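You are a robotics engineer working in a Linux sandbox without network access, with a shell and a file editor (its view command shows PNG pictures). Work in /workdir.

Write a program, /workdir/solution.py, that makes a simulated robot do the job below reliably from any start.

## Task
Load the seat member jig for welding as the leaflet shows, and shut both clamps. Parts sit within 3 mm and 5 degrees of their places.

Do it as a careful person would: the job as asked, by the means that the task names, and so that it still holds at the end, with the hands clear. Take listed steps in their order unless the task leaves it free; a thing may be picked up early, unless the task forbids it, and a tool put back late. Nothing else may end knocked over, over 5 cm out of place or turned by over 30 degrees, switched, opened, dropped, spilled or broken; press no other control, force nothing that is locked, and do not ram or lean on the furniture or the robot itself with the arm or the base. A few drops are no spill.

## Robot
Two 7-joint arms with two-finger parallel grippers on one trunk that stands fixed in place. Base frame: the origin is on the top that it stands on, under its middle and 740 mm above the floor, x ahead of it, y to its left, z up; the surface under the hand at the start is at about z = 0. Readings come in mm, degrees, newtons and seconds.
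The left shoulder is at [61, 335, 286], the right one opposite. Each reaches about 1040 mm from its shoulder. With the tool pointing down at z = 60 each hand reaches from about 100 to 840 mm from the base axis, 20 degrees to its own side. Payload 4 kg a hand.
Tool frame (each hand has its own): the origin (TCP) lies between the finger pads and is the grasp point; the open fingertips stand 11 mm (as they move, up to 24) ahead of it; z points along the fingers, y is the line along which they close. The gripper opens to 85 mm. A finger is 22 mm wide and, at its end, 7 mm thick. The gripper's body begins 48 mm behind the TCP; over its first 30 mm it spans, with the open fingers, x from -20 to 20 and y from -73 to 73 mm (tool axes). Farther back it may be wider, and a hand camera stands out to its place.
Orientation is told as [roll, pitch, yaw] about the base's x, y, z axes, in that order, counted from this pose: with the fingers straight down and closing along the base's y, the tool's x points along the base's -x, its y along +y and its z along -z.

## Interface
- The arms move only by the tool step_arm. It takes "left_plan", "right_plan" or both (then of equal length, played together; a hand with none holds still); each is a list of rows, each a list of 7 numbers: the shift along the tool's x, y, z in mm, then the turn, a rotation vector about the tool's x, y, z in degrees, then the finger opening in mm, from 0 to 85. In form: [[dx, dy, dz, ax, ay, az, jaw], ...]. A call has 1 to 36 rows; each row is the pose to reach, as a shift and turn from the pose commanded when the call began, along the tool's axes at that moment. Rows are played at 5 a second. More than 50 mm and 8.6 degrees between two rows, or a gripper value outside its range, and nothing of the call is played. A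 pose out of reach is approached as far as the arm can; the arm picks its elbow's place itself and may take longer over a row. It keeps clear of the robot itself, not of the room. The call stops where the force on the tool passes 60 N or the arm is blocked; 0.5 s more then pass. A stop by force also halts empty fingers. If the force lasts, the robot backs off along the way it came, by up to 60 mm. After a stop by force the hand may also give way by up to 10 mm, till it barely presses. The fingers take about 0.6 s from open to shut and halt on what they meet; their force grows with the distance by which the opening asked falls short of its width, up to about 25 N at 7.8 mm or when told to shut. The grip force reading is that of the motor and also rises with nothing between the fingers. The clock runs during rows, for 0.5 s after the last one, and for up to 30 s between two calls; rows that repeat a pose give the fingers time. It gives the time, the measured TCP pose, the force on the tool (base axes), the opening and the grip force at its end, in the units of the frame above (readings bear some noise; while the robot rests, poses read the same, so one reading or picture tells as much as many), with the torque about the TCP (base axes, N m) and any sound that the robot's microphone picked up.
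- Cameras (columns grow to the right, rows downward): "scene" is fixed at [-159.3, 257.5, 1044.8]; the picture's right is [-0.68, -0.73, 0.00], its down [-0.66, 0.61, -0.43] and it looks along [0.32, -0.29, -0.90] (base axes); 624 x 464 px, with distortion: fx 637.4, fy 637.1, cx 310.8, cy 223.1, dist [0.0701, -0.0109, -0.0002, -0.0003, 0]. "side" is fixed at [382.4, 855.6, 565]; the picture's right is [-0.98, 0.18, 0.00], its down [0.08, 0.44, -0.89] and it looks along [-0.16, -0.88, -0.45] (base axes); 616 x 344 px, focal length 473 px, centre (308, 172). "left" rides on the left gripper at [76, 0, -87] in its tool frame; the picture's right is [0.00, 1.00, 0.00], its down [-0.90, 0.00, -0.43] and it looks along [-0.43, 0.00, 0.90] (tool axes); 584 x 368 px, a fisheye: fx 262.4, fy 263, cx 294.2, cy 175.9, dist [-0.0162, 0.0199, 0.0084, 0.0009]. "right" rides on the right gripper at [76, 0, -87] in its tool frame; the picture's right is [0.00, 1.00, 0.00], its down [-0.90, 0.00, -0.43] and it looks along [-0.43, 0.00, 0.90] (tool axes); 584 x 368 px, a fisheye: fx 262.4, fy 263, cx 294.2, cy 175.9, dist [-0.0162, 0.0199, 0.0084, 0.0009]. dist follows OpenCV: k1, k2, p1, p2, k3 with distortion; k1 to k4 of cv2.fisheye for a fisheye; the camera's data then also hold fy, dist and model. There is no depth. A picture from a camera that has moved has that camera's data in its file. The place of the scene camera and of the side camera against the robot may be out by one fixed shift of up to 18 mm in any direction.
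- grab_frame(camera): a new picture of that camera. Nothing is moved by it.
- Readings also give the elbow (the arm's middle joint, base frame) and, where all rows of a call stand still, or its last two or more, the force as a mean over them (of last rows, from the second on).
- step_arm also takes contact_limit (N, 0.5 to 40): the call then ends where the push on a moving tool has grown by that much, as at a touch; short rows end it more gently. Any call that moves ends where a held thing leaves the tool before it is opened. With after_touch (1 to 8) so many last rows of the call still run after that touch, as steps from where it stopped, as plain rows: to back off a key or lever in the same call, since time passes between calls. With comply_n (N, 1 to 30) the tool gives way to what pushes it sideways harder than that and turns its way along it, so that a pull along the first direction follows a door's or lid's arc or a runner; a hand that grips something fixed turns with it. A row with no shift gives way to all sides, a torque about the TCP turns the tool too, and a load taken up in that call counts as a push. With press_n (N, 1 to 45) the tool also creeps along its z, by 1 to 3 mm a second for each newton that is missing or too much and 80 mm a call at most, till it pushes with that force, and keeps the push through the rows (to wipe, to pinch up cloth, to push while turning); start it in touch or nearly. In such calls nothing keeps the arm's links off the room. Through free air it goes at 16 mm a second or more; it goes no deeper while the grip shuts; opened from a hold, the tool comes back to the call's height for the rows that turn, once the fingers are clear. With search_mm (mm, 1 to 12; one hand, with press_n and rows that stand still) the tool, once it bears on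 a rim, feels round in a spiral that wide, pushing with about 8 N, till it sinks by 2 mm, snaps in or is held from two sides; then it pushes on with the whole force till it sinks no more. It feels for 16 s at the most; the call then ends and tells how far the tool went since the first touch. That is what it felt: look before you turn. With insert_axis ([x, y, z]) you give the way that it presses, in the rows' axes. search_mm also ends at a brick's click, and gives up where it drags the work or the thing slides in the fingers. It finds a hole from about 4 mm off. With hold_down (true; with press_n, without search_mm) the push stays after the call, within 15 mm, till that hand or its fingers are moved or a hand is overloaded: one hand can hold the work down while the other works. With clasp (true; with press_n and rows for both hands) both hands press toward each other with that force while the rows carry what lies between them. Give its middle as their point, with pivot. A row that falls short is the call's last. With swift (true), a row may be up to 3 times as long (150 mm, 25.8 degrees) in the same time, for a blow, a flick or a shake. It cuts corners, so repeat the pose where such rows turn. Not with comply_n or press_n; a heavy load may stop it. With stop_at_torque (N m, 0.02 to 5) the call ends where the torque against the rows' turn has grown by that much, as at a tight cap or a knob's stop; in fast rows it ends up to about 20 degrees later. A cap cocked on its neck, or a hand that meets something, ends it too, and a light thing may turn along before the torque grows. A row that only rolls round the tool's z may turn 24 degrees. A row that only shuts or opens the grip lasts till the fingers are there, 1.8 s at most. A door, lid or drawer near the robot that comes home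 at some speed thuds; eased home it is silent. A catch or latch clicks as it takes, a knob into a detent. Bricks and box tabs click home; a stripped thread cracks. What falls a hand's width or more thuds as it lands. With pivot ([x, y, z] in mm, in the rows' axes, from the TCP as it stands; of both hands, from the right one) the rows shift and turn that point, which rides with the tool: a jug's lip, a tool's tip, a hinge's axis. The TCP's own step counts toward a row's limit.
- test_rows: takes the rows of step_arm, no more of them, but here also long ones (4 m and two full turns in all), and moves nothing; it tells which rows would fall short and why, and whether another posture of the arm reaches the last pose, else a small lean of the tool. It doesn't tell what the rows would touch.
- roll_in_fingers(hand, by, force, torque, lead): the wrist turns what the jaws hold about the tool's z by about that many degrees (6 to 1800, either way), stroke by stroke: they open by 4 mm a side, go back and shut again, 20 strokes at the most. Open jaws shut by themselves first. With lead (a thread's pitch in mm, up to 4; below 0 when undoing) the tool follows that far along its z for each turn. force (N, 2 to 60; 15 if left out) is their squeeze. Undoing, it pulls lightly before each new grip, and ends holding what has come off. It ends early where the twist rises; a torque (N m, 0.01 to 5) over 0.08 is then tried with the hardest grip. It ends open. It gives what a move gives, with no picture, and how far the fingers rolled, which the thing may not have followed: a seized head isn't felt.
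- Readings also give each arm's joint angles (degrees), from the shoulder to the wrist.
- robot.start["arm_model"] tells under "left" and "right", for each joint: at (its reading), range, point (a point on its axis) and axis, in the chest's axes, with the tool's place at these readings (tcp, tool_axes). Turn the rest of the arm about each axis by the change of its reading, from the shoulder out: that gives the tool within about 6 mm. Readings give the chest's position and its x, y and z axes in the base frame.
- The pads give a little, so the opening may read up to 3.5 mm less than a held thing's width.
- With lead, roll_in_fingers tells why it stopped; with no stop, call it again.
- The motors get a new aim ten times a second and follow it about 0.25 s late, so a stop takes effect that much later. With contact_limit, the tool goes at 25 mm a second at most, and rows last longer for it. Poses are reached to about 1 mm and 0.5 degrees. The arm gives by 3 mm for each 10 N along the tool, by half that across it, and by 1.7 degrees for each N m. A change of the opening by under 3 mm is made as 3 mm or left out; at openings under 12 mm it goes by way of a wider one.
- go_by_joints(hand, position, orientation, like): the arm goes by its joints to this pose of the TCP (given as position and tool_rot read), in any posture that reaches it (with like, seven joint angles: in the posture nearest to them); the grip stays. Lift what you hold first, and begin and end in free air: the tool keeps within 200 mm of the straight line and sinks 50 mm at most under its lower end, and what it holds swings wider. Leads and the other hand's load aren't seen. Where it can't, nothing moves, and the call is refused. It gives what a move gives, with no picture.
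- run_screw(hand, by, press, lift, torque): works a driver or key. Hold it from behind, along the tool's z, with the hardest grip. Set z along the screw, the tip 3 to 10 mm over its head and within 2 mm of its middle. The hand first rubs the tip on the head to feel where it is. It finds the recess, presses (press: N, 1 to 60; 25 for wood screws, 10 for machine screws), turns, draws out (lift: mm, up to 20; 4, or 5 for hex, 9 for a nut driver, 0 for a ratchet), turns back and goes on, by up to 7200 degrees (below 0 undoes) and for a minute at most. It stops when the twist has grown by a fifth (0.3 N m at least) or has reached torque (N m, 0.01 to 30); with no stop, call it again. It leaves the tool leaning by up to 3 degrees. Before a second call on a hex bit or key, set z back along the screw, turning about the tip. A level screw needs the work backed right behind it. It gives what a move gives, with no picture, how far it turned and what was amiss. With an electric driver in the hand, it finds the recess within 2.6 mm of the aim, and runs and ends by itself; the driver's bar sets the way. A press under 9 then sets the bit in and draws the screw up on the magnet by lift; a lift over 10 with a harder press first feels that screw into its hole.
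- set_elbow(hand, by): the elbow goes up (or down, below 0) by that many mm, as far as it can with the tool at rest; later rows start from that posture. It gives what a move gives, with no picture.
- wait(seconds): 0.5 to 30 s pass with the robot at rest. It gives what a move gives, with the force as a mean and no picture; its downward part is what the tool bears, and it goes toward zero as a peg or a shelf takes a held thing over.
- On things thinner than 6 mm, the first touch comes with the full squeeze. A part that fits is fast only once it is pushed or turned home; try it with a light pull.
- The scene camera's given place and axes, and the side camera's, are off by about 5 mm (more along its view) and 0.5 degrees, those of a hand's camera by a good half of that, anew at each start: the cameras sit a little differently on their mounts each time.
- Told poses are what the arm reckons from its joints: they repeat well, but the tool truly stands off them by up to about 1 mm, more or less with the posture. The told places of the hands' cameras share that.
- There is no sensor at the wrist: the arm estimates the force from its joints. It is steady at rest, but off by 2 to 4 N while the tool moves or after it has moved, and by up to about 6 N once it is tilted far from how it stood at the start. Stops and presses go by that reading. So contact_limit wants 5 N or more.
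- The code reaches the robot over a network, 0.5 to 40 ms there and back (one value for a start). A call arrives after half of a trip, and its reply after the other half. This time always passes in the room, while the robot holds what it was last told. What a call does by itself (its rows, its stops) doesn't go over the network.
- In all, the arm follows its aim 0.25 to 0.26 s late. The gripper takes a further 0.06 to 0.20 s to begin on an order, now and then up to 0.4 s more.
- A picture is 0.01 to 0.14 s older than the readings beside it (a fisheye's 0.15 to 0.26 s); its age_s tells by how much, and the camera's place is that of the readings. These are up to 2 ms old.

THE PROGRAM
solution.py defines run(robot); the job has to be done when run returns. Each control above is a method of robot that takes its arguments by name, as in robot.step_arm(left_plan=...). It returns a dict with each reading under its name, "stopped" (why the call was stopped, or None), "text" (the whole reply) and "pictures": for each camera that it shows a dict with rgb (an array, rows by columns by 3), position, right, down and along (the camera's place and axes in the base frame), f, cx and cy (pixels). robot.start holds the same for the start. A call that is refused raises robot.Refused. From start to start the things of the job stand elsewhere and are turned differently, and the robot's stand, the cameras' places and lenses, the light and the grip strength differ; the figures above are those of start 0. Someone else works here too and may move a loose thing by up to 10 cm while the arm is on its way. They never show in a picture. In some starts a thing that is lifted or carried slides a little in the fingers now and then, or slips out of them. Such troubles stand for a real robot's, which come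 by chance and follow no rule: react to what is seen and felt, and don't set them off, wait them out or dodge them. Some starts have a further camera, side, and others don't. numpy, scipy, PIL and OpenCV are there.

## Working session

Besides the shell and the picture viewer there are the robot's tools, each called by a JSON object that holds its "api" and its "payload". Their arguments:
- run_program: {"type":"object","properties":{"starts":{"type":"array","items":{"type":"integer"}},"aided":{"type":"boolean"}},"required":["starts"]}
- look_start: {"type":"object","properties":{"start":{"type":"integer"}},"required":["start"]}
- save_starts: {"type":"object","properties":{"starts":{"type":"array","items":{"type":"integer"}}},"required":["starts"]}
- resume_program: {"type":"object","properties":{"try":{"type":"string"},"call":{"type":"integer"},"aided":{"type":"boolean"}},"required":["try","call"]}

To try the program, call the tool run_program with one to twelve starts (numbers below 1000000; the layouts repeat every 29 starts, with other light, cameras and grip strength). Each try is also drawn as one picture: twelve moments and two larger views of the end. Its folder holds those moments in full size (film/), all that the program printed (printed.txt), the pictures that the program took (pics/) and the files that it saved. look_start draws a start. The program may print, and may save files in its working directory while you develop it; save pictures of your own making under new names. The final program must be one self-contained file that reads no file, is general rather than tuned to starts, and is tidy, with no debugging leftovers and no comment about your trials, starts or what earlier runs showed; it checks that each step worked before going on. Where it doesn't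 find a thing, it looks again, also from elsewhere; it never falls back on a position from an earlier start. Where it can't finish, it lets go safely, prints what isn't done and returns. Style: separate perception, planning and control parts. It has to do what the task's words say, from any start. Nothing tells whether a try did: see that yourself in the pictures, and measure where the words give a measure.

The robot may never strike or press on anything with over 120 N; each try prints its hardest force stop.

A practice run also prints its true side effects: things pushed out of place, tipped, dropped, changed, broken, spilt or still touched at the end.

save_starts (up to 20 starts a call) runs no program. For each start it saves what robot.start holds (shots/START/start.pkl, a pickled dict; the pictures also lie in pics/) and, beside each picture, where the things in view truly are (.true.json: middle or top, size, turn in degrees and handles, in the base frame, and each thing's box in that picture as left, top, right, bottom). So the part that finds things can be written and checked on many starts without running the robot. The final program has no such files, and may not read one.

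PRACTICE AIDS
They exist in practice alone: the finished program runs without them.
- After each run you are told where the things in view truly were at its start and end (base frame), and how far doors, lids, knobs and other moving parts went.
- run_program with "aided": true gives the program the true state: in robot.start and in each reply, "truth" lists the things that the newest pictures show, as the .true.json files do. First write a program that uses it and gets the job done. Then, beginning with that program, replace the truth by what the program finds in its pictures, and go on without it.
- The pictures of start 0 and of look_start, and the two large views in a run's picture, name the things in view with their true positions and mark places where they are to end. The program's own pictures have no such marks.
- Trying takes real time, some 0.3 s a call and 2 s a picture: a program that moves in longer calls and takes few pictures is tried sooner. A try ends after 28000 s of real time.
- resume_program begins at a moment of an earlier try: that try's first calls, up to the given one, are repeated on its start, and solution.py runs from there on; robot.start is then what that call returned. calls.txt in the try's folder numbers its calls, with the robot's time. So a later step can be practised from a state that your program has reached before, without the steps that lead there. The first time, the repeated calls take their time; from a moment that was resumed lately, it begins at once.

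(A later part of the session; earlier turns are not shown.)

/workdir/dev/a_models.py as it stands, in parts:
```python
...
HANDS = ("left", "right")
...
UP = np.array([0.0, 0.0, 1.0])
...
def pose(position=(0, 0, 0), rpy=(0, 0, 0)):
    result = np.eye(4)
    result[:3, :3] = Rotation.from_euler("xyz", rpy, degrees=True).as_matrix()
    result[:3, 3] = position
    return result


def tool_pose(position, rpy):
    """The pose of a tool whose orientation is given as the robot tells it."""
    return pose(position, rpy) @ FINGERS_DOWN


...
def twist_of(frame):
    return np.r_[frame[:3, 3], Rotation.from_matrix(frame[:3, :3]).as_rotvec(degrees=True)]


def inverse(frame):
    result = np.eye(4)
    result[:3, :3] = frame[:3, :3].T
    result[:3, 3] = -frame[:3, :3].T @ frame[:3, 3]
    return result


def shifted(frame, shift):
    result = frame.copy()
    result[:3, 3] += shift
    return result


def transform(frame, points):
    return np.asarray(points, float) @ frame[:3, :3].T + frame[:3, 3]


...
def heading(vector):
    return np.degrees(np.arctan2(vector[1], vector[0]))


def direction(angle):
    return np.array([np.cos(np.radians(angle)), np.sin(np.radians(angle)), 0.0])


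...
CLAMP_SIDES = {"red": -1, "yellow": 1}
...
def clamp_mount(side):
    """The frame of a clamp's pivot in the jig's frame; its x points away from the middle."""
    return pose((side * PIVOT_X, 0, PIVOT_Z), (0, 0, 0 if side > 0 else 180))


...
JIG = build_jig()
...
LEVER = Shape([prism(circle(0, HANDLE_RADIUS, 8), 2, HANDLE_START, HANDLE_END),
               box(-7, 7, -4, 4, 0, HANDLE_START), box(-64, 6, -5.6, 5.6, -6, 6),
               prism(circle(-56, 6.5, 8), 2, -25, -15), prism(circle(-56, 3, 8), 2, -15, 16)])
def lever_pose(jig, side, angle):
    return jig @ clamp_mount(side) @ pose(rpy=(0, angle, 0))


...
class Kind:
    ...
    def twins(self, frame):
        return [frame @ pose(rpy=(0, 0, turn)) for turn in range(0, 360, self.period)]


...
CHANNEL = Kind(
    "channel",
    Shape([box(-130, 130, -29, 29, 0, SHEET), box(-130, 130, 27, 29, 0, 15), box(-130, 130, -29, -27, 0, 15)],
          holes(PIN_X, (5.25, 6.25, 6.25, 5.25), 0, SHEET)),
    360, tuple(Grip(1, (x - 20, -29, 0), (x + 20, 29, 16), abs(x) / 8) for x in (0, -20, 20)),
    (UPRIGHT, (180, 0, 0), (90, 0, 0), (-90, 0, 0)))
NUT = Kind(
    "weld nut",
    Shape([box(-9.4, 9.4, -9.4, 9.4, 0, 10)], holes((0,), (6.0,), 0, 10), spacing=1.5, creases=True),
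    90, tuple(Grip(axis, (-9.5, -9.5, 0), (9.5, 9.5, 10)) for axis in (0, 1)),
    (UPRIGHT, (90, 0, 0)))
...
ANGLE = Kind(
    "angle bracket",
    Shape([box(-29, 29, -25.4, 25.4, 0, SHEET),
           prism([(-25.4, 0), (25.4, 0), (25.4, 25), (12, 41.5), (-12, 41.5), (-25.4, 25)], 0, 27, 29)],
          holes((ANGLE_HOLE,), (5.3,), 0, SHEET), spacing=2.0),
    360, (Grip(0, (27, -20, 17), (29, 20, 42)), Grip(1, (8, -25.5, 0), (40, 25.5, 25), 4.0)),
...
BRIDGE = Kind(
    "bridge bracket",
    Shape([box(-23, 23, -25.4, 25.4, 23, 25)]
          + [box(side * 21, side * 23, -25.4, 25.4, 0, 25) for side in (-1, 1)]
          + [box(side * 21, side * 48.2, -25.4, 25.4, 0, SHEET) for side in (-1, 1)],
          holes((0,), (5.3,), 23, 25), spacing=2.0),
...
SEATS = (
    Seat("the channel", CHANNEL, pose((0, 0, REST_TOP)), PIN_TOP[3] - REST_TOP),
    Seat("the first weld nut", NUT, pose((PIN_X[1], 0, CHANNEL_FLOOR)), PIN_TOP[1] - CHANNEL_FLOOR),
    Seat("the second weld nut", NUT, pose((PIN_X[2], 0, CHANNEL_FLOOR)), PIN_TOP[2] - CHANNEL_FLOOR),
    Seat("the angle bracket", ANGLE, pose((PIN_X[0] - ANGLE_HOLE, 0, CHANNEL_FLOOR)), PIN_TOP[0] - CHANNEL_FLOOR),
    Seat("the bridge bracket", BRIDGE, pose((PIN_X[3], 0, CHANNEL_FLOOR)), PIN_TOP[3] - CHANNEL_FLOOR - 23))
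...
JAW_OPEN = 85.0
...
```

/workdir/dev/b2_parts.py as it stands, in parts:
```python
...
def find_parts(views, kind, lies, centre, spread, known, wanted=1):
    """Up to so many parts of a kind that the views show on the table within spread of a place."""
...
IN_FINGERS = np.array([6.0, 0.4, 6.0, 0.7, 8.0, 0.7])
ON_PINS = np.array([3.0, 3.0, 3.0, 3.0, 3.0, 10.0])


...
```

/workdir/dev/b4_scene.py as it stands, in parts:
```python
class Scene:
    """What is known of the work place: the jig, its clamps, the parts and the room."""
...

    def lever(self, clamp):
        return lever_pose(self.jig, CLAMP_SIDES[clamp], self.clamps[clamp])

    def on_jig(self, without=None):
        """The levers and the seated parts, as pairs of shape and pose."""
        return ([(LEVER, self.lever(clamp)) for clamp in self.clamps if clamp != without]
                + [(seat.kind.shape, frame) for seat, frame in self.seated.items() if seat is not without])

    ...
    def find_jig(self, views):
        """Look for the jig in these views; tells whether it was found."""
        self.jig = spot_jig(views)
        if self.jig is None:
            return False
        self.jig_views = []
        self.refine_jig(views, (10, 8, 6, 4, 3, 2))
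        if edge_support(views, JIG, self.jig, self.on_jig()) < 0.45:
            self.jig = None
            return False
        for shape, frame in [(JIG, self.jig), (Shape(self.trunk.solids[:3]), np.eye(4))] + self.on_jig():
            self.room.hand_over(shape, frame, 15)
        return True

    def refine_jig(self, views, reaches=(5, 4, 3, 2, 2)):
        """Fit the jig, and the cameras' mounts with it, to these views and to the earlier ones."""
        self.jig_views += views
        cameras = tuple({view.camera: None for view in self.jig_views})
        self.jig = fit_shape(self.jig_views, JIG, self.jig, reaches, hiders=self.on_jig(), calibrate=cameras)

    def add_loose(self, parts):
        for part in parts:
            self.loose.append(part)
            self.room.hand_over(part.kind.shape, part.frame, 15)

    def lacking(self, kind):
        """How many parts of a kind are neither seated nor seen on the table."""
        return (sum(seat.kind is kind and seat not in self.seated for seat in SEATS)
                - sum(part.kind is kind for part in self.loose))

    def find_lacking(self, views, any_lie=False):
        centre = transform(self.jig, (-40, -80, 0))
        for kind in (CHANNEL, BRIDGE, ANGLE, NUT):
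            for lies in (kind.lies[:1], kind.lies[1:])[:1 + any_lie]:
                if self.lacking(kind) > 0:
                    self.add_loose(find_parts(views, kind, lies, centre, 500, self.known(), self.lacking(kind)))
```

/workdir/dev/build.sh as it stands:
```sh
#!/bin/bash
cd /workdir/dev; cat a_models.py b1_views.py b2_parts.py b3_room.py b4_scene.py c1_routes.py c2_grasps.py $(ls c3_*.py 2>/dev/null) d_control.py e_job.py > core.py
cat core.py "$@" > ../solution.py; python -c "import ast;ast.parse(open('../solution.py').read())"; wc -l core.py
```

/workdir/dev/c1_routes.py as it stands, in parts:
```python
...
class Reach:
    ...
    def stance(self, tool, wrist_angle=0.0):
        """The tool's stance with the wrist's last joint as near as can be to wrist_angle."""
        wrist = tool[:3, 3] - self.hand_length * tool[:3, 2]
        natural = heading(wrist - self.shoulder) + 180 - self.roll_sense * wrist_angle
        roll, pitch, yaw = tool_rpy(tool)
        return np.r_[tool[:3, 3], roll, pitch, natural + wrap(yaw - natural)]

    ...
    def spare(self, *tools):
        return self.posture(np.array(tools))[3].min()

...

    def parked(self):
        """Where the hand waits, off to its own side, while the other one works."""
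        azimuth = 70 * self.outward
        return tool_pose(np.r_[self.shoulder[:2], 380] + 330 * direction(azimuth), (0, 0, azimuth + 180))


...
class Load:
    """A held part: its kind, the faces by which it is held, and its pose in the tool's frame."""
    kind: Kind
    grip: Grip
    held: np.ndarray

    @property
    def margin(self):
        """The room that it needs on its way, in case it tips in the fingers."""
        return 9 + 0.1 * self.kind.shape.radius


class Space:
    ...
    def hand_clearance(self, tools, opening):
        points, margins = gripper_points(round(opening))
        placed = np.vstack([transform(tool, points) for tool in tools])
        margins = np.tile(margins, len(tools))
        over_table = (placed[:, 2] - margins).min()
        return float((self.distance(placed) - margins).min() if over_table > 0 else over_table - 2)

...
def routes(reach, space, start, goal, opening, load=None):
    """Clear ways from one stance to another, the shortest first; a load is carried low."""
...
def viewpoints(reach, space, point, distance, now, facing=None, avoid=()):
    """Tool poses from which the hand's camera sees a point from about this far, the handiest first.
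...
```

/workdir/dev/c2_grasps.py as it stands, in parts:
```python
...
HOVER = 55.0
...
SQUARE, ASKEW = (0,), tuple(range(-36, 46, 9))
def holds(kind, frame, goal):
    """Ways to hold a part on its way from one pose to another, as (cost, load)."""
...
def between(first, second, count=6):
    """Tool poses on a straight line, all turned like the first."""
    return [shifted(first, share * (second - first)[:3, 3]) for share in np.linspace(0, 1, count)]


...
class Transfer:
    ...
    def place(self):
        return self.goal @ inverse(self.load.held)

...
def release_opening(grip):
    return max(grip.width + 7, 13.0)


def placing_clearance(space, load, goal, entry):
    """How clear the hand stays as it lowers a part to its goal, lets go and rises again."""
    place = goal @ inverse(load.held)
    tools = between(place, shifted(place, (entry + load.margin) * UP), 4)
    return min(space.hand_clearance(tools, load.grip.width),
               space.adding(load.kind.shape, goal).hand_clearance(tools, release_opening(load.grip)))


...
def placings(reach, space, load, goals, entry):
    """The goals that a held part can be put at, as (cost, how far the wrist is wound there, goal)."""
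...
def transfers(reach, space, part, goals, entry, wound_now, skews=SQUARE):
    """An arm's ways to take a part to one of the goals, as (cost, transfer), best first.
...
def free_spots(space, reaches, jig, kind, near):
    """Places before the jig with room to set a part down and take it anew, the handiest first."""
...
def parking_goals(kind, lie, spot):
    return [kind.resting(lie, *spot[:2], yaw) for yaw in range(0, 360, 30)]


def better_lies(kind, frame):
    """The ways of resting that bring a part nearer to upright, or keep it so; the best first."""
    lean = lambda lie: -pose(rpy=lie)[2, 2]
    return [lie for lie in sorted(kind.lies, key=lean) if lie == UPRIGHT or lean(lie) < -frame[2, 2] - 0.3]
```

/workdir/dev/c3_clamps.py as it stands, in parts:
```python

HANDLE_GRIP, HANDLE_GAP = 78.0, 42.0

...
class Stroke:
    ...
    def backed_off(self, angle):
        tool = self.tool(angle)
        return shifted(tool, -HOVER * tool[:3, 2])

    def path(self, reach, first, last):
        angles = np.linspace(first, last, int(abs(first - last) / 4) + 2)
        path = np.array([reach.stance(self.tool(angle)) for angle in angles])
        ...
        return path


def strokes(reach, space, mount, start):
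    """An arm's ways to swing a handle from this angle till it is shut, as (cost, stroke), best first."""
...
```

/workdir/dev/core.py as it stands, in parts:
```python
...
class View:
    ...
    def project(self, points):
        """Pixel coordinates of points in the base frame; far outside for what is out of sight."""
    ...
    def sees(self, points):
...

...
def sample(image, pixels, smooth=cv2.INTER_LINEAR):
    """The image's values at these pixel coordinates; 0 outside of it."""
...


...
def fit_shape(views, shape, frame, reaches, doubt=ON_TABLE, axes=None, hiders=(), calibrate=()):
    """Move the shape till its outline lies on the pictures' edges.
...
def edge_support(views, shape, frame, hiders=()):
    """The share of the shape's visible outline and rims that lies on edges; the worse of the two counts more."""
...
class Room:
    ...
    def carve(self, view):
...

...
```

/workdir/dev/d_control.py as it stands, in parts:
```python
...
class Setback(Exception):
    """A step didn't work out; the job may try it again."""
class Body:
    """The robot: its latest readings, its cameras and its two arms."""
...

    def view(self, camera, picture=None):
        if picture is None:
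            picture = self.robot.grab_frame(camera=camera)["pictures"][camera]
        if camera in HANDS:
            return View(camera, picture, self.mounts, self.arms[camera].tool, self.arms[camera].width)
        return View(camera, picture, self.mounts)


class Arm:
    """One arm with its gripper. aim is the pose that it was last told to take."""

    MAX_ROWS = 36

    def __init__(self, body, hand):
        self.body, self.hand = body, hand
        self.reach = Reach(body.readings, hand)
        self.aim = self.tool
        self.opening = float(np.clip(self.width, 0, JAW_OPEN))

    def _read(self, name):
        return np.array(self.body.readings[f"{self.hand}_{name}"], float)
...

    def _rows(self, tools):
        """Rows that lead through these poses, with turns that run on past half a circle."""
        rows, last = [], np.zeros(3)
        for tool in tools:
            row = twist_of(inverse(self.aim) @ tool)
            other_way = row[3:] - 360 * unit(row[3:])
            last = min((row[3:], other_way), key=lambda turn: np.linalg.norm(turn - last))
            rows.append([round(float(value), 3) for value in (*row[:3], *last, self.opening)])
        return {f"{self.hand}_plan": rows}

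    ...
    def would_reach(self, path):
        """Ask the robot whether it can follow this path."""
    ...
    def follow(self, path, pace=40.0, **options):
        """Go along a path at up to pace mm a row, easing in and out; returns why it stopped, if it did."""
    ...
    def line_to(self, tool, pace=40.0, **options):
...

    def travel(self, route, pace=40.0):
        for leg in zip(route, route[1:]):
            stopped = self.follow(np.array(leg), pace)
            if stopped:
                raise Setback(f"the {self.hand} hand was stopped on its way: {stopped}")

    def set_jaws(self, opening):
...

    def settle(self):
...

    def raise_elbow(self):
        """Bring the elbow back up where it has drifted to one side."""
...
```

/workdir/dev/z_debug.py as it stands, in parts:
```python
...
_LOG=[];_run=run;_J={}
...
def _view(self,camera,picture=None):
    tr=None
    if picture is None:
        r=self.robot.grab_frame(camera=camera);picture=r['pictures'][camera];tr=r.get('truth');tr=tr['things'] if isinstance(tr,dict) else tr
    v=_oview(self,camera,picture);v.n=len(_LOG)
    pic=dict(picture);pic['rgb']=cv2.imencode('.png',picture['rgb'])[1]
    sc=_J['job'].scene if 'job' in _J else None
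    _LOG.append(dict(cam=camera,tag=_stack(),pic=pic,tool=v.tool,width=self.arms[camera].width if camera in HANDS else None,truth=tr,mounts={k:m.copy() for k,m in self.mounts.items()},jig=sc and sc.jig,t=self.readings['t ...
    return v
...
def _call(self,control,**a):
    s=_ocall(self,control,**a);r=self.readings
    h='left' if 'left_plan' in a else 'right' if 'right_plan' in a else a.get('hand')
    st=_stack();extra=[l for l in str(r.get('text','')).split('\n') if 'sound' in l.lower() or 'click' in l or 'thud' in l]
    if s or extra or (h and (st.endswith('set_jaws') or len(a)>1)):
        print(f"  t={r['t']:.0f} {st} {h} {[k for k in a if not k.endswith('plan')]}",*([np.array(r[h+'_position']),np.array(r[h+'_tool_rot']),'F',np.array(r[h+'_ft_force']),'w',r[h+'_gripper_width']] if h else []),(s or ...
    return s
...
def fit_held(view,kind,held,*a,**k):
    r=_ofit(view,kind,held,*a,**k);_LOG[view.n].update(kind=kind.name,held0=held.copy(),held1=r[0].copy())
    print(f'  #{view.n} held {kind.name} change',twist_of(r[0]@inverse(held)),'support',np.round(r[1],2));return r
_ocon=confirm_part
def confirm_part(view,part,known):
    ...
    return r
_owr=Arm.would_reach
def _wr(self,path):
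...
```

```bash
cd /workdir/dev; python - <<'E'
def sub(f,a,b):
    s=open(f).read();assert a in s,(f,a);open(f,'w').write(s.replace(a,b,1))
sub('b2_parts.py','''ON_PINS = np.array([3.0, 3.0, 3.0, 3.0, 3.0, 10.0])
''','''GRIPPED = np.array([8.0, 0.4, 1e-3, 1e-3, 1e-3, 0.7])
ON_PINS = np.array([2.0, 2.0, 2.0, 2.0, 2.0, 10.0])
ON_PIVOT = np.array([0.3, 0.3, 0.3, 1e-3, 10.0, 1e-3])


def fit_gripped(view, kind, frame, known):
    """The pose of a part that the fingers have just shut on, near where it is expected; and the fit's support."""
    axes = pose(transform(frame, kind.shape.middle), (0, 0, heading(view.tool[:3, 1]) - 90))
    frame = fit_shape([view], kind.shape, frame, (7, 4, 3, 2), GRIPPED, axes, known)
    return frame, edge_support([view], kind.shape, frame, known)
''')
open('b2_parts.py','a').write('''

def fit_seated(views, kind, goal, known):
    """The pose of a part that should sit at this goal; and the fit's support."""
    frame = fit_shape(views, kind.shape, goal, (5, 3, 2, 2), ON_PINS, hiders=known)
    return frame, edge_support(views, kind.shape, frame, known)


def fit_lever(views, mount, known):
    """How far a clamp's lever stands open; and the fit's support."""
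    fits = []
    for angle in range(0, 100, 8):
        frame = fit_shape(views, LEVER, mount @ pose(rpy=(0, angle, 0)), (6, 4, 2), ON_PIVOT, mount, known)
        fits.append((edge_support(views, LEVER, frame, known), twist_of(inverse(mount) @ frame)[4]))
    return max(fits)[::-1]


def is_gone(views, part):
    """Whether the views show bare table where a part lay."""
    points = transform(part.frame, 0.8 * (part.kind.shape.points - part.kind.shape.middle) + part.kind.shape.middle)
    bare = np.concatenate([sample(view.bare, view.project(points))[view.sees(points)] for view in views])
    return len(bare) > len(points) / 2 and bare.mean() > 0.7
''')
s=open('b4_scene.py').read()
s=s[:s.index('    def find_lacking')]+'''    def find_lacking(self, views, centre, spread, any_lie=False):
        """Bring the list of loose parts up to date with these views of a region."""
        self.loose = [part for part in self.loose if not is_gone(views, part)]
        for kind in (CHANNEL, BRIDGE, ANGLE, NUT):
            if self.lacking(kind) > 0:
                lies = kind.lies if any_lie else kind.lies[:1]
                self.add_loose(find_parts(views, kind, lies, centre, spread, self.known(), self.lacking(kind)))
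'''
s=s.replace('''        if edge_support(views, JIG, self.jig, self.on_jig()) < 0.45:
            self.jig = None
''','''        if edge_support(views, JIG, self.jig, self.on_jig()) < 0.45:
            self.jig = None
            views[0].mounts.clear()
''')
s=s.replace('''    def lever(self, clamp):
        return lever_pose(self.jig, CLAMP_SIDES[clamp], self.clamps[clamp])
''','''    def mount(self, clamp):
        return self.jig @ clamp_mount(CLAMP_SIDES[clamp])

    def lever(self, clamp):
        return self.mount(clamp) @ pose(rpy=(0, self.clamps[clamp], 0))
''')
open('b4_scene.py','w').write(s)
sub('d_control.py','''    """One arm with its gripper. aim is the pose that it was last told to take."""''','''    """One arm with its gripper. aim is the pose that it was last told to take, and load what it holds."""''')
sub('d_control.py','''        self.opening = float(np.clip(self.width, 0, JAW_OPEN))
''','''        self.opening = float(np.clip(self.width, 0, JAW_OPEN))
        self.load = None
''')
sub('d_control.py','''    def _rows(self, tools):''','''    @property
    def is_holding(self):
        return self.load is not None and self.width > max(self.load.grip.width - 5, 1.0)

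    def _rows(self, tools):''')
sub('d_control.py','''    def view(self, camera''','''    def heard(self, sound):
        return any(sound in said for said in self.readings["text"].split("heard:")[1:])

    def view(self, camera''')
sub('d_control.py','''    def travel(self, route, pace=40.0):
        for leg in zip(route, route[1:]):
            stopped = self.follow(np.array(leg), pace)
''','''    def travel(self, route):
        for leg in zip(route, route[1:]):
            stopped = self.follow(np.array(leg), 40.0 if self.load is None else 25.0)
''')
E
cat > e_job.py <<'E'


# =============================================================================
# The job
# =============================================================================

# Places in the jig's frame that are looked at, to see the table all round it.
SURVEY = ((-270, 20), (-270, -180), (0, -200), (220, -180), (220, 10), (-30, -20))
SAFE_HEIGHT = 340.0
TOUCH = 12.0


class Job:
    def __init__(self, robot):
        self.body = Body(robot)
        self.start_pictures = robot.start["pictures"]
        self.scene = Scene(np.array(self.start_pictures["scene"]["position"], float))
        self.arm = self.body.arms[HANDS[0]]
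        self.parked, self.calibrated = set(), set()
        self.stopped_transfers = []
        self.trouble_spot = None

    # ----- getting about

    def go(self, tool):
        """Take a clear route to a pose; tells whether there was one."""
        arm = self.arm
        opening = arm.opening if arm.load is None else arm.load.grip.width
        ways = routes(arm.reach, self.scene.space(), arm.stance, arm.reach.stance(tool), opening, arm.load)
        for route in itertools.islice(ways, 3):
            if arm.would_reach(route):
                arm.travel(route)
                return True
        return False

    def use(self, hand):
        """Get the other arm out of the way, and work with this one from now on."""
        for other in set(HANDS) - self.parked - {hand}:
            self.arm = self.body.arms[other]
            if self.go(self.arm.reach.parked()):
                self.parked.add(other)
        self.parked.discard(hand)
        self.arm = self.body.arms[hand]
        return self.arm

    def nearest_hand(self, point):
        return min(HANDS, key=lambda hand: np.linalg.norm((self.body.arms[hand].reach.shoulder - point)[:2]))

    # ----- looking

    def look(self):
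        self.arm.settle()
        return self.body.view(self.arm.hand)

    def look_at(self, point, distance, facing=None, avoid=()):
        """Bring the hand's camera to where it sees a point; None if it can't get there."""
        tools = viewpoints(self.arm.reach, self.scene.space(), point, distance, self.arm.stance, facing, avoid)
        for tool in itertools.islice(tools, 12):
            if self.go(tool):
                self.arm.raise_elbow()
                return self.look()
        return None

    def look_round(self, point, distance, count, views=()):
        """These views, and so many more of a point from other sides."""
        views = list(views)
        wanted = len(views) + count
        for hand in sorted(HANDS, key=lambda hand: hand != self.arm.hand):
            while len(views) < wanted:
                self.use(hand)
                self.calibrate()
                view = self.look_at(point, distance, avoid=[view.eye for view in views])
                if view is None:
                    break
                views.append(view)
        return views

    def calibrate(self):
        """Show the jig to the hand's camera from three sides, to learn how the camera sits."""
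        arm = self.arm
        if arm.hand in self.calibrated:
            return []
        self.calibrated.add(arm.hand)
        tools = calibration_ring(arm.reach, self.scene.jig, arm.stance)
        views = [self.look() for tool in tools if self.go(tool)]
        self.scene.refine_jig(views, (8, 5, 4, 3, 2, 2))
        return views

    def find_jig(self):
        """Find the jig in the first pictures, or else from other places above the table."""
        views = [self.body.view(camera, self.start_pictures[camera]) for camera in ("scene", *HANDS)]
        for arm in self.body.arms.values():
            if arm.aim[2, 3] < SAFE_HEIGHT:
                arm.line_to(shifted(arm.aim, (SAFE_HEIGHT - arm.aim[2, 3]) * UP))
        lookouts = itertools.product(HANDS, (0, -35, 35))
        while not self.scene.find_jig(views):
            hand, azimuth = next(lookouts, (None, None))
            if hand is None:
                raise Setback("the jig wasn't found")
            if self.go(self.use(hand).reach.lookout(azimuth)):
                views += [self.look(), self.body.view("scene")]
        return views

    def survey(self, views=(), any_lie=False):
        """Look at the table all round the jig, for the parts and the free room."""
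        views = list(views)
        points = [transform(self.scene.jig, (*place, 0)) for place in SURVEY]
        for hand in HANDS:
            mine = [point for point in points if self.nearest_hand(point) == hand]
            if mine:
                self.use(hand)
                found = list(filter(None, (self.look_at(point, 410, heading(self.scene.jig[:3, 1])) for point in mine)))
                if hand not in self.calibrated:
                    self.scene.refine_jig(found)
                for view in found:
                    self.scene.room.carve(view)
                views += found + self.calibrate()
        for view in views:
            self.scene.room.carve(view)
        self.scene.find_lacking(views, transform(self.scene.jig, (-40, -80, 0)), 500, any_lie)

    def search(self, kind):
        """Look for a part that is lacking: round the last trouble, then everywhere."""
        if self.trouble_spot is not None:
            views, spot = [], self.trouble_spot * (1, 1, 0)
            for distance in (300, 230):
                views = self.look_round(spot, distance, 2, views)
                self.scene.find_lacking(views, spot, 220, any_lie=True)
                if self.scene.lacking(kind) <= 0:
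                    return
        self.survey(any_lie=True)

    # ----- moving parts

    def approach(self, part, goals, entry, skews):
        """Bring a hand over a part, ready to take it to one of the goals; returns its transfer, or None."""
        space, plans = self.scene.space(part), []
        for arm in self.body.arms.values():
            options = transfers(arm.reach, space, part, goals, entry, arm.wound, skews)
            first = next(options, None)
            if first:
                extra = 2 * (arm.hand in self.parked) + 4 * (arm.hand not in self.calibrated)
                plans.append((first[0] + extra, arm.hand, itertools.chain([first], options)))
        for _, hand, options in sorted(plans):
            arm = self.use(hand)
            self.calibrate()
            tried = [transfer for other, transfer in self.stopped_transfers if other == hand]
            fresh = (transfer for _, transfer in options if not any(map(transfer.resembles, tried)))
            for transfer in itertools.islice(fresh, 10):
                tried.append(transfer)
                hover, above = arm.reach.stance(transfer.hover), arm.reach.stance(transfer.above)
                pick, lifted = (np.r_[tool[:3, 3], hover[3:]] for tool in (transfer.pick, transfer.lifted))
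                coming = next(routes(arm.reach, self.scene.space(), arm.stance, hover, transfer.gap), None)
                carrying = next(routes(arm.reach, space, lifted, above, transfer.load.grip.width, transfer.load), None)
                if coming is None or carrying is None:
                    continue
                if arm.would_reach(np.vstack([coming, pick, carrying, np.r_[transfer.place[:3, 3], above[3:]]])):
                    arm.opening = transfer.gap
                    self.stopped_transfers.append((hand, transfer))
                    arm.travel(coming)
                    self.stopped_transfers.pop()
                    return transfer
        return None

    def take(self, part, transfer):
        """From above a part: check that it is still there, grip it and lift it."""
        arm, load, known = self.arm, transfer.load, self.scene.known(part)
        frame = confirm_part(self.look(), part, known)
        self.scene.loose.remove(part)
        self.trouble_spot = part.middle
        if frame is None:
            raise Setback(f"the {part.kind.name} is no longer where it was")
        change = frame @ inverse(part.frame)
        arm.line_to(change @ transfer.hover, 10)
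        gripped = not arm.line_to(change @ transfer.pick, 5, contact_limit=10)
        if gripped:
            arm.set_jaws(0)
            frame, support = fit_gripped(self.look(), part.kind, change @ transfer.pick @ load.held, known)
            arm.load = Load(load.kind, load.grip, inverse(arm.tool) @ frame)
            gripped = arm.is_holding and arm.width < load.grip.width + 5 and support > 0.3
        if not gripped:
            arm.load = None
            arm.set_jaws(transfer.gap)
            arm.line_to(change @ transfer.hover, 10)
            raise Setback(f"the fingers didn't get hold of the {part.kind.name}")
        if arm.line_to(shifted(arm.aim, 5 * UP), 4) or arm.line_to(change @ transfer.lifted, 12):
            raise Setback(f"lifting the {part.kind.name} was stopped")

    def check_load(self):
        """See how the part sits in the fingers now."""
        arm, load = self.arm, self.arm.load
        held, support = fit_held(self.look(), load.kind, load.held, [])
        if not arm.is_holding:
            raise Setback(f"the {load.kind.name} has left the fingers")
        if support > 0.3:
            arm.load = Load(load.kind, load.grip, held)

    def deliver(self, goal, entry):
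        """Carry the held part to a goal, lower it there till it rests, and let go."""
        arm = self.arm
        over_goal = lambda height: shifted(goal, height * UP) @ inverse(arm.load.held)
        height = entry + arm.load.margin + 2
        if not self.go(over_goal(height)):
            raise Setback(f"there is no way for the {arm.load.kind.name}")
        for _ in range(3):
            self.check_load()
            if placing_clearance(self.scene.space(), arm.load, goal, entry) < -3:
                raise Setback(f"the {arm.load.kind.name} has shifted too far in the fingers")
            if not arm.line_to(over_goal(entry + 5), 5, contact_limit=TOUCH):
                arm.line_to(over_goal(-1.5), 3, contact_limit=TOUCH)
            if not arm.is_holding:
                raise Setback(f"the {arm.load.kind.name} has left the fingers")
            if (arm.tool @ arm.load.held)[2, 3] < goal[2, 3] + 7:
                arm.set_jaws(release_opening(arm.load.grip))
                arm.load = None
                arm.line_to(shifted(arm.aim, (entry + 30) * UP), 10)
                return
            arm.line_to(over_goal(height), 8)
        raise Setback(f"the {arm.load.kind.name} doesn't go down to its place")

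    def set_down(self):
        """Put the held part on a free patch of the table."""
        arm, load, space = self.arm, self.arm.load, self.scene.space()
        frame = arm.tool @ load.held
        for spot in free_spots(space, [arm.reach], self.scene.jig, load.kind, frame[:3, 3])[:4]:
            for lie in load.kind.lies:
                goals = [shifted(goal, 3 * UP) for goal in parking_goals(load.kind, lie, spot)]
                options = sorted(placings(arm.reach, space, load, goals, 0),
                                 key=lambda option: option[0] + abs(option[1] - arm.wound) / 100)
                for _, _, goal in options[:2]:
                    if self.go(shifted(goal, (load.margin + 2) * UP) @ inverse(load.held)):
                        self.trouble_spot = spot
                        return self.deliver(shifted(goal, -3 * UP), 0)
        raise Setback(f"there is no room to put the {load.kind.name} down")

    def move(self, part, goals, entry, skews=SQUARE):
        """Take a part to one of the goals; returns that goal, or None if no hand can."""
        transfer = self.approach(part, goals, entry, skews)
        if transfer is not None:
            self.take(part, transfer)
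            self.deliver(transfer.goal, entry)
            self.trouble_spot = transfer.goal[:3, 3]
            return transfer.goal
        return None

    def rearrange(self, part):
        """Move a part to where it lies better for its way to the jig; tells whether that could be done."""
        reaches = [arm.reach for arm in self.body.arms.values()]
        spots = free_spots(self.scene.space(part), reaches, self.scene.jig, part.kind, part.middle)[:3]
        return any(self.move(part, parking_goals(part.kind, lie, spot), 0, ASKEW) is not None
                   for lie in better_lies(part.kind, part.frame) for spot in spots)

    def recover(self):
        """After a setback: put down what is still held, and get the hand clear."""
        arm = self.arm
        if arm.is_holding:
            self.set_down()
        elif arm.load is not None:
            self.trouble_spot = transform(arm.tool @ arm.load.held, arm.load.kind.shape.middle)
            arm.load = None
            risen = shifted(arm.aim, 40 * UP)
            if self.scene.space().hand_clearance(between(arm.aim, risen), arm.opening) > 0:
                arm.line_to(risen, 15)

    # ----- the leaflet's steps

    def check_seat(self, seat, views):
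        """Note whether these views show the part in its seat."""
        goal = self.scene.jig @ seat.place
        frame, support = fit_seated(views, seat.kind, goal, self.scene.known(seat))
        self.scene.seated[seat] = goal
        return True

    def load(self, seat):
        goals = seat.kind.twins(self.scene.jig @ seat.place)
        for _ in range(6):
            try:
                self.recover()
                if self.scene.lacking(seat.kind) > 0:
                    self.search(seat.kind)
                parts = [part for part in self.scene.loose if part.kind is seat.kind]
                if any(self.move(part, goals, seat.entry) is not None for part in parts):
                    if self.check_seat(seat, [self.look()]):
                        return
                elif not any(map(self.rearrange, parts)):
                    break
            except Setback as setback:
                print(setback)
        raise Setback(f"{seat.name} couldn't be loaded")

    def swing(self, clamp):
        """Grip a clamp's handle and swing it till it clicks shut."""
        start, plans = self.scene.clamps[clamp], []
        for arm in self.body.arms.values():
            options = strokes(arm.reach, self.scene.space(clamp), self.scene.mount(clamp), start)
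            first = next(options, None)
            if first:
                plans.append((first[0] + 2 * (arm.hand in self.parked), arm.hand, itertools.chain([first], options)))
        for _, hand, options in sorted(plans):
            arm = self.use(hand)
            self.calibrate()
            arm.opening = HANDLE_GAP
            for _, stroke in itertools.islice(options, 6):
                if self.go(stroke.backed_off(start)) and arm.would_reach(stroke.path(arm.reach, start, 0)):
                    return self.pull(stroke)
        raise Setback(f"no hand reaches the {clamp} clamp")

    def pull(self, stroke):
        arm, angle = self.arm, stroke.start
        if not arm.line_to(stroke.tool(angle), 5, contact_limit=10):
            arm.set_jaws(0)
            for goal in (goal for goal in (35, 25, 18, 12, 6, 0, -5) if goal < stroke.start):
                stopped = arm.follow(stroke.path(arm.reach, angle, goal), 5, contact_limit=40)
                angle = goal
                if stopped or self.body.heard("click"):
                    break
            arm.set_jaws(HANDLE_GAP)
        arm.line_to(shifted(arm.aim, -HOVER * arm.aim[:3, 2]), 10)

    def check_clamp(self, clamp):
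        mount = self.scene.mount(clamp)
        views = self.look_round(mount[:3, 3] + 20 * UP, 230, 1)
        angle, support = fit_lever(views, mount, self.scene.known(clamp))
        self.scene.clamps[clamp] = angle
        return angle < 4

    def shut(self, clamp):
        for _ in range(3):
            try:
                self.swing(clamp)
                self.scene.clamps[clamp] = 0.0
            except Setback as setback:
                print(setback)
            if self.check_clamp(clamp):
                return
        raise Setback(f"the {clamp} clamp couldn't be shut")


def run(robot):
    job = Job(robot)
    job.survey(job.find_jig())
    for seat in SEATS:
        job.load(seat)
    for clamp in CLAMP_SIDES:
        job.shut(clamp)
    views = job.look_round(job.scene.jig[:3, 3] + 40 * UP, 250, 2)
    for seat in SEATS:
        job.check_seat(seat, views)
E
python - <<'E'
def sub(f,a,b):
    s=open(f).read();assert a in s,(f,a);open(f,'w').write(s.replace(a,b,1))
import os;os.chdir('/workdir/dev')
sub('c1_routes.py','''    def parked(self):
        """Where the hand waits, off to its own side, while the other one works."""
        azimuth = 70 * self.outward
        return tool_pose(np.r_[self.shoulder[:2], 380] + 330 * direction(azimuth), (0, 0, azimuth + 180))
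''','''    def lookout(self, azimuth, radius=450):
        """A pose high above the table, at this angle from straight ahead."""
        return tool_pose(np.r_[self.shoulder[:2], 380] + radius * direction(azimuth), (0, 0, azimuth + 180))

    def parked(self):
        """Where the hand waits, off to its own side, while the other one works."""
        return self.lookout(70 * self.outward, 330)
''')
open('c1_routes.py','a').write('''

def calibration_ring(reach, jig, now):
    """Three tool poses over the jig that face different ways, the nearest end first."""
    rings = []
    for along, across in itertools.product(range(-240, 241, 30), (0, -60, -120)):
        point = transform(jig, (along, across, 200))
        yaws = heading(point - reach.shoulder) + np.array([70, 180, 290])
        tools = [tool_pose(point + 20 * direction(yaw), (0, 0, yaw)) for yaw in yaws]
        rings.append((np.hypot(along, across) + 30 * max(0, 8 - reach.spare(*tools)), tools))
    tools = min(rings, key=lambda ring: ring[0])[1]
    return min(tools, tools[::-1], key=lambda order: abs(reach.stance(order[0])[5] - now[5]))
''')
sub('c3_clamps.py','HANDLE_GRIP, HANDLE_GAP = 78.0','HANDLE_GRIP, HANDLE_GAP = 72.0')
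s=open('z_debug.py').read()
s=s.replace("_owr=Arm.would_reach",'''_ogr=fit_gripped
def fit_gripped(view,kind,frame,known):
    r=_ogr(view,kind,frame,known);_LOG[view.n].update(kind=kind.name,seen=r[0],expected=frame)
    print(f'  #{view.n} gripped {kind.name}',twist_of(inverse(frame)@r[0]),np.round(r[1],2),_err(view,kind,r[0]));return r
_ose=fit_seated
def fit_seated(views,kind,goal,known):
    r=_ose(views,kind,goal,known);_LOG[views[-1].n].update(kind=kind.name,seen=r[0])
    print(f'  #{views[-1].n} seated {kind.name}',twist_of(inverse(goal)@r[0]),np.round(r[1],2),'TRUE',_err(views[-1],kind,goal));return r
_olv=fit_lever
def fit_lever(views,mount,known):
    r=_olv(views,mount,known);print(f'  #{views[-1].n} lever',np.round(r,2),[(t['name'][:3],t['now']) for t in _LOG[-1]['truth'] or [] if 'now' in t]);return r
def _err(view,kind,frame):
    m=transform(frame,kind.shape.middle);T=[t for t in _LOG[view.n]['truth'] or [] if kind.name in t['name']]
    if not T: return ''
    t=min(T,key=lambda t:np.linalg.norm(m-t['centre']));return f"true-est {np.array(t['centre'])-m} tilt {t.get('tilt')}"
_ofl=Scene.find_lacking
def _fl(self,views,*a,**k):
    _ofl(self,views,*a,**k);print(f'  #{views[-1].n if views else None} loose:',[(p.kind.name[:5],p.lie,transform(inverse(self.jig),p.middle).round()[:2].tolist(),round(float(p.score),2)) for p in self.loose])
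    for kind in (CHANNEL,NUT,ANGLE,BRIDGE):
        if self.lacking(kind)>0: print('   LACKING',kind.name,{(tuple(transform(inverse(self.jig),t['centre']).round().tolist()),t.get('tilt')) for v in views for t in _LOG[v.n]['truth'] or [] if kind.name in t['name']})
Scene.find_lacking=_fl
_owr=Arm.would_reach''')
s=s.replace("'support',np.round(r[1],2));return r","'support',np.round(r[1],2),_err(view,kind,view.tool@r[0]));return r")
s=s.replace("_LOG.append(dict(cam=camera,","_LOG.append(dict(cam=camera,load=self.arms[camera].load and self.arms[camera].load.held if camera in HANDS else None,")
s=s.replace("if s or extra or (h and (st.endswith('set_jaws') or len(a)>1)):","if s or extra or (h and (st.endswith('set_jaws') or len(a)>1) and control=='step_arm' and not st.endswith('take/line_to')):")
open('z_debug.py','w').write(s)
E
./build.sh z_debug.py
```

```text
1857 core.py
```

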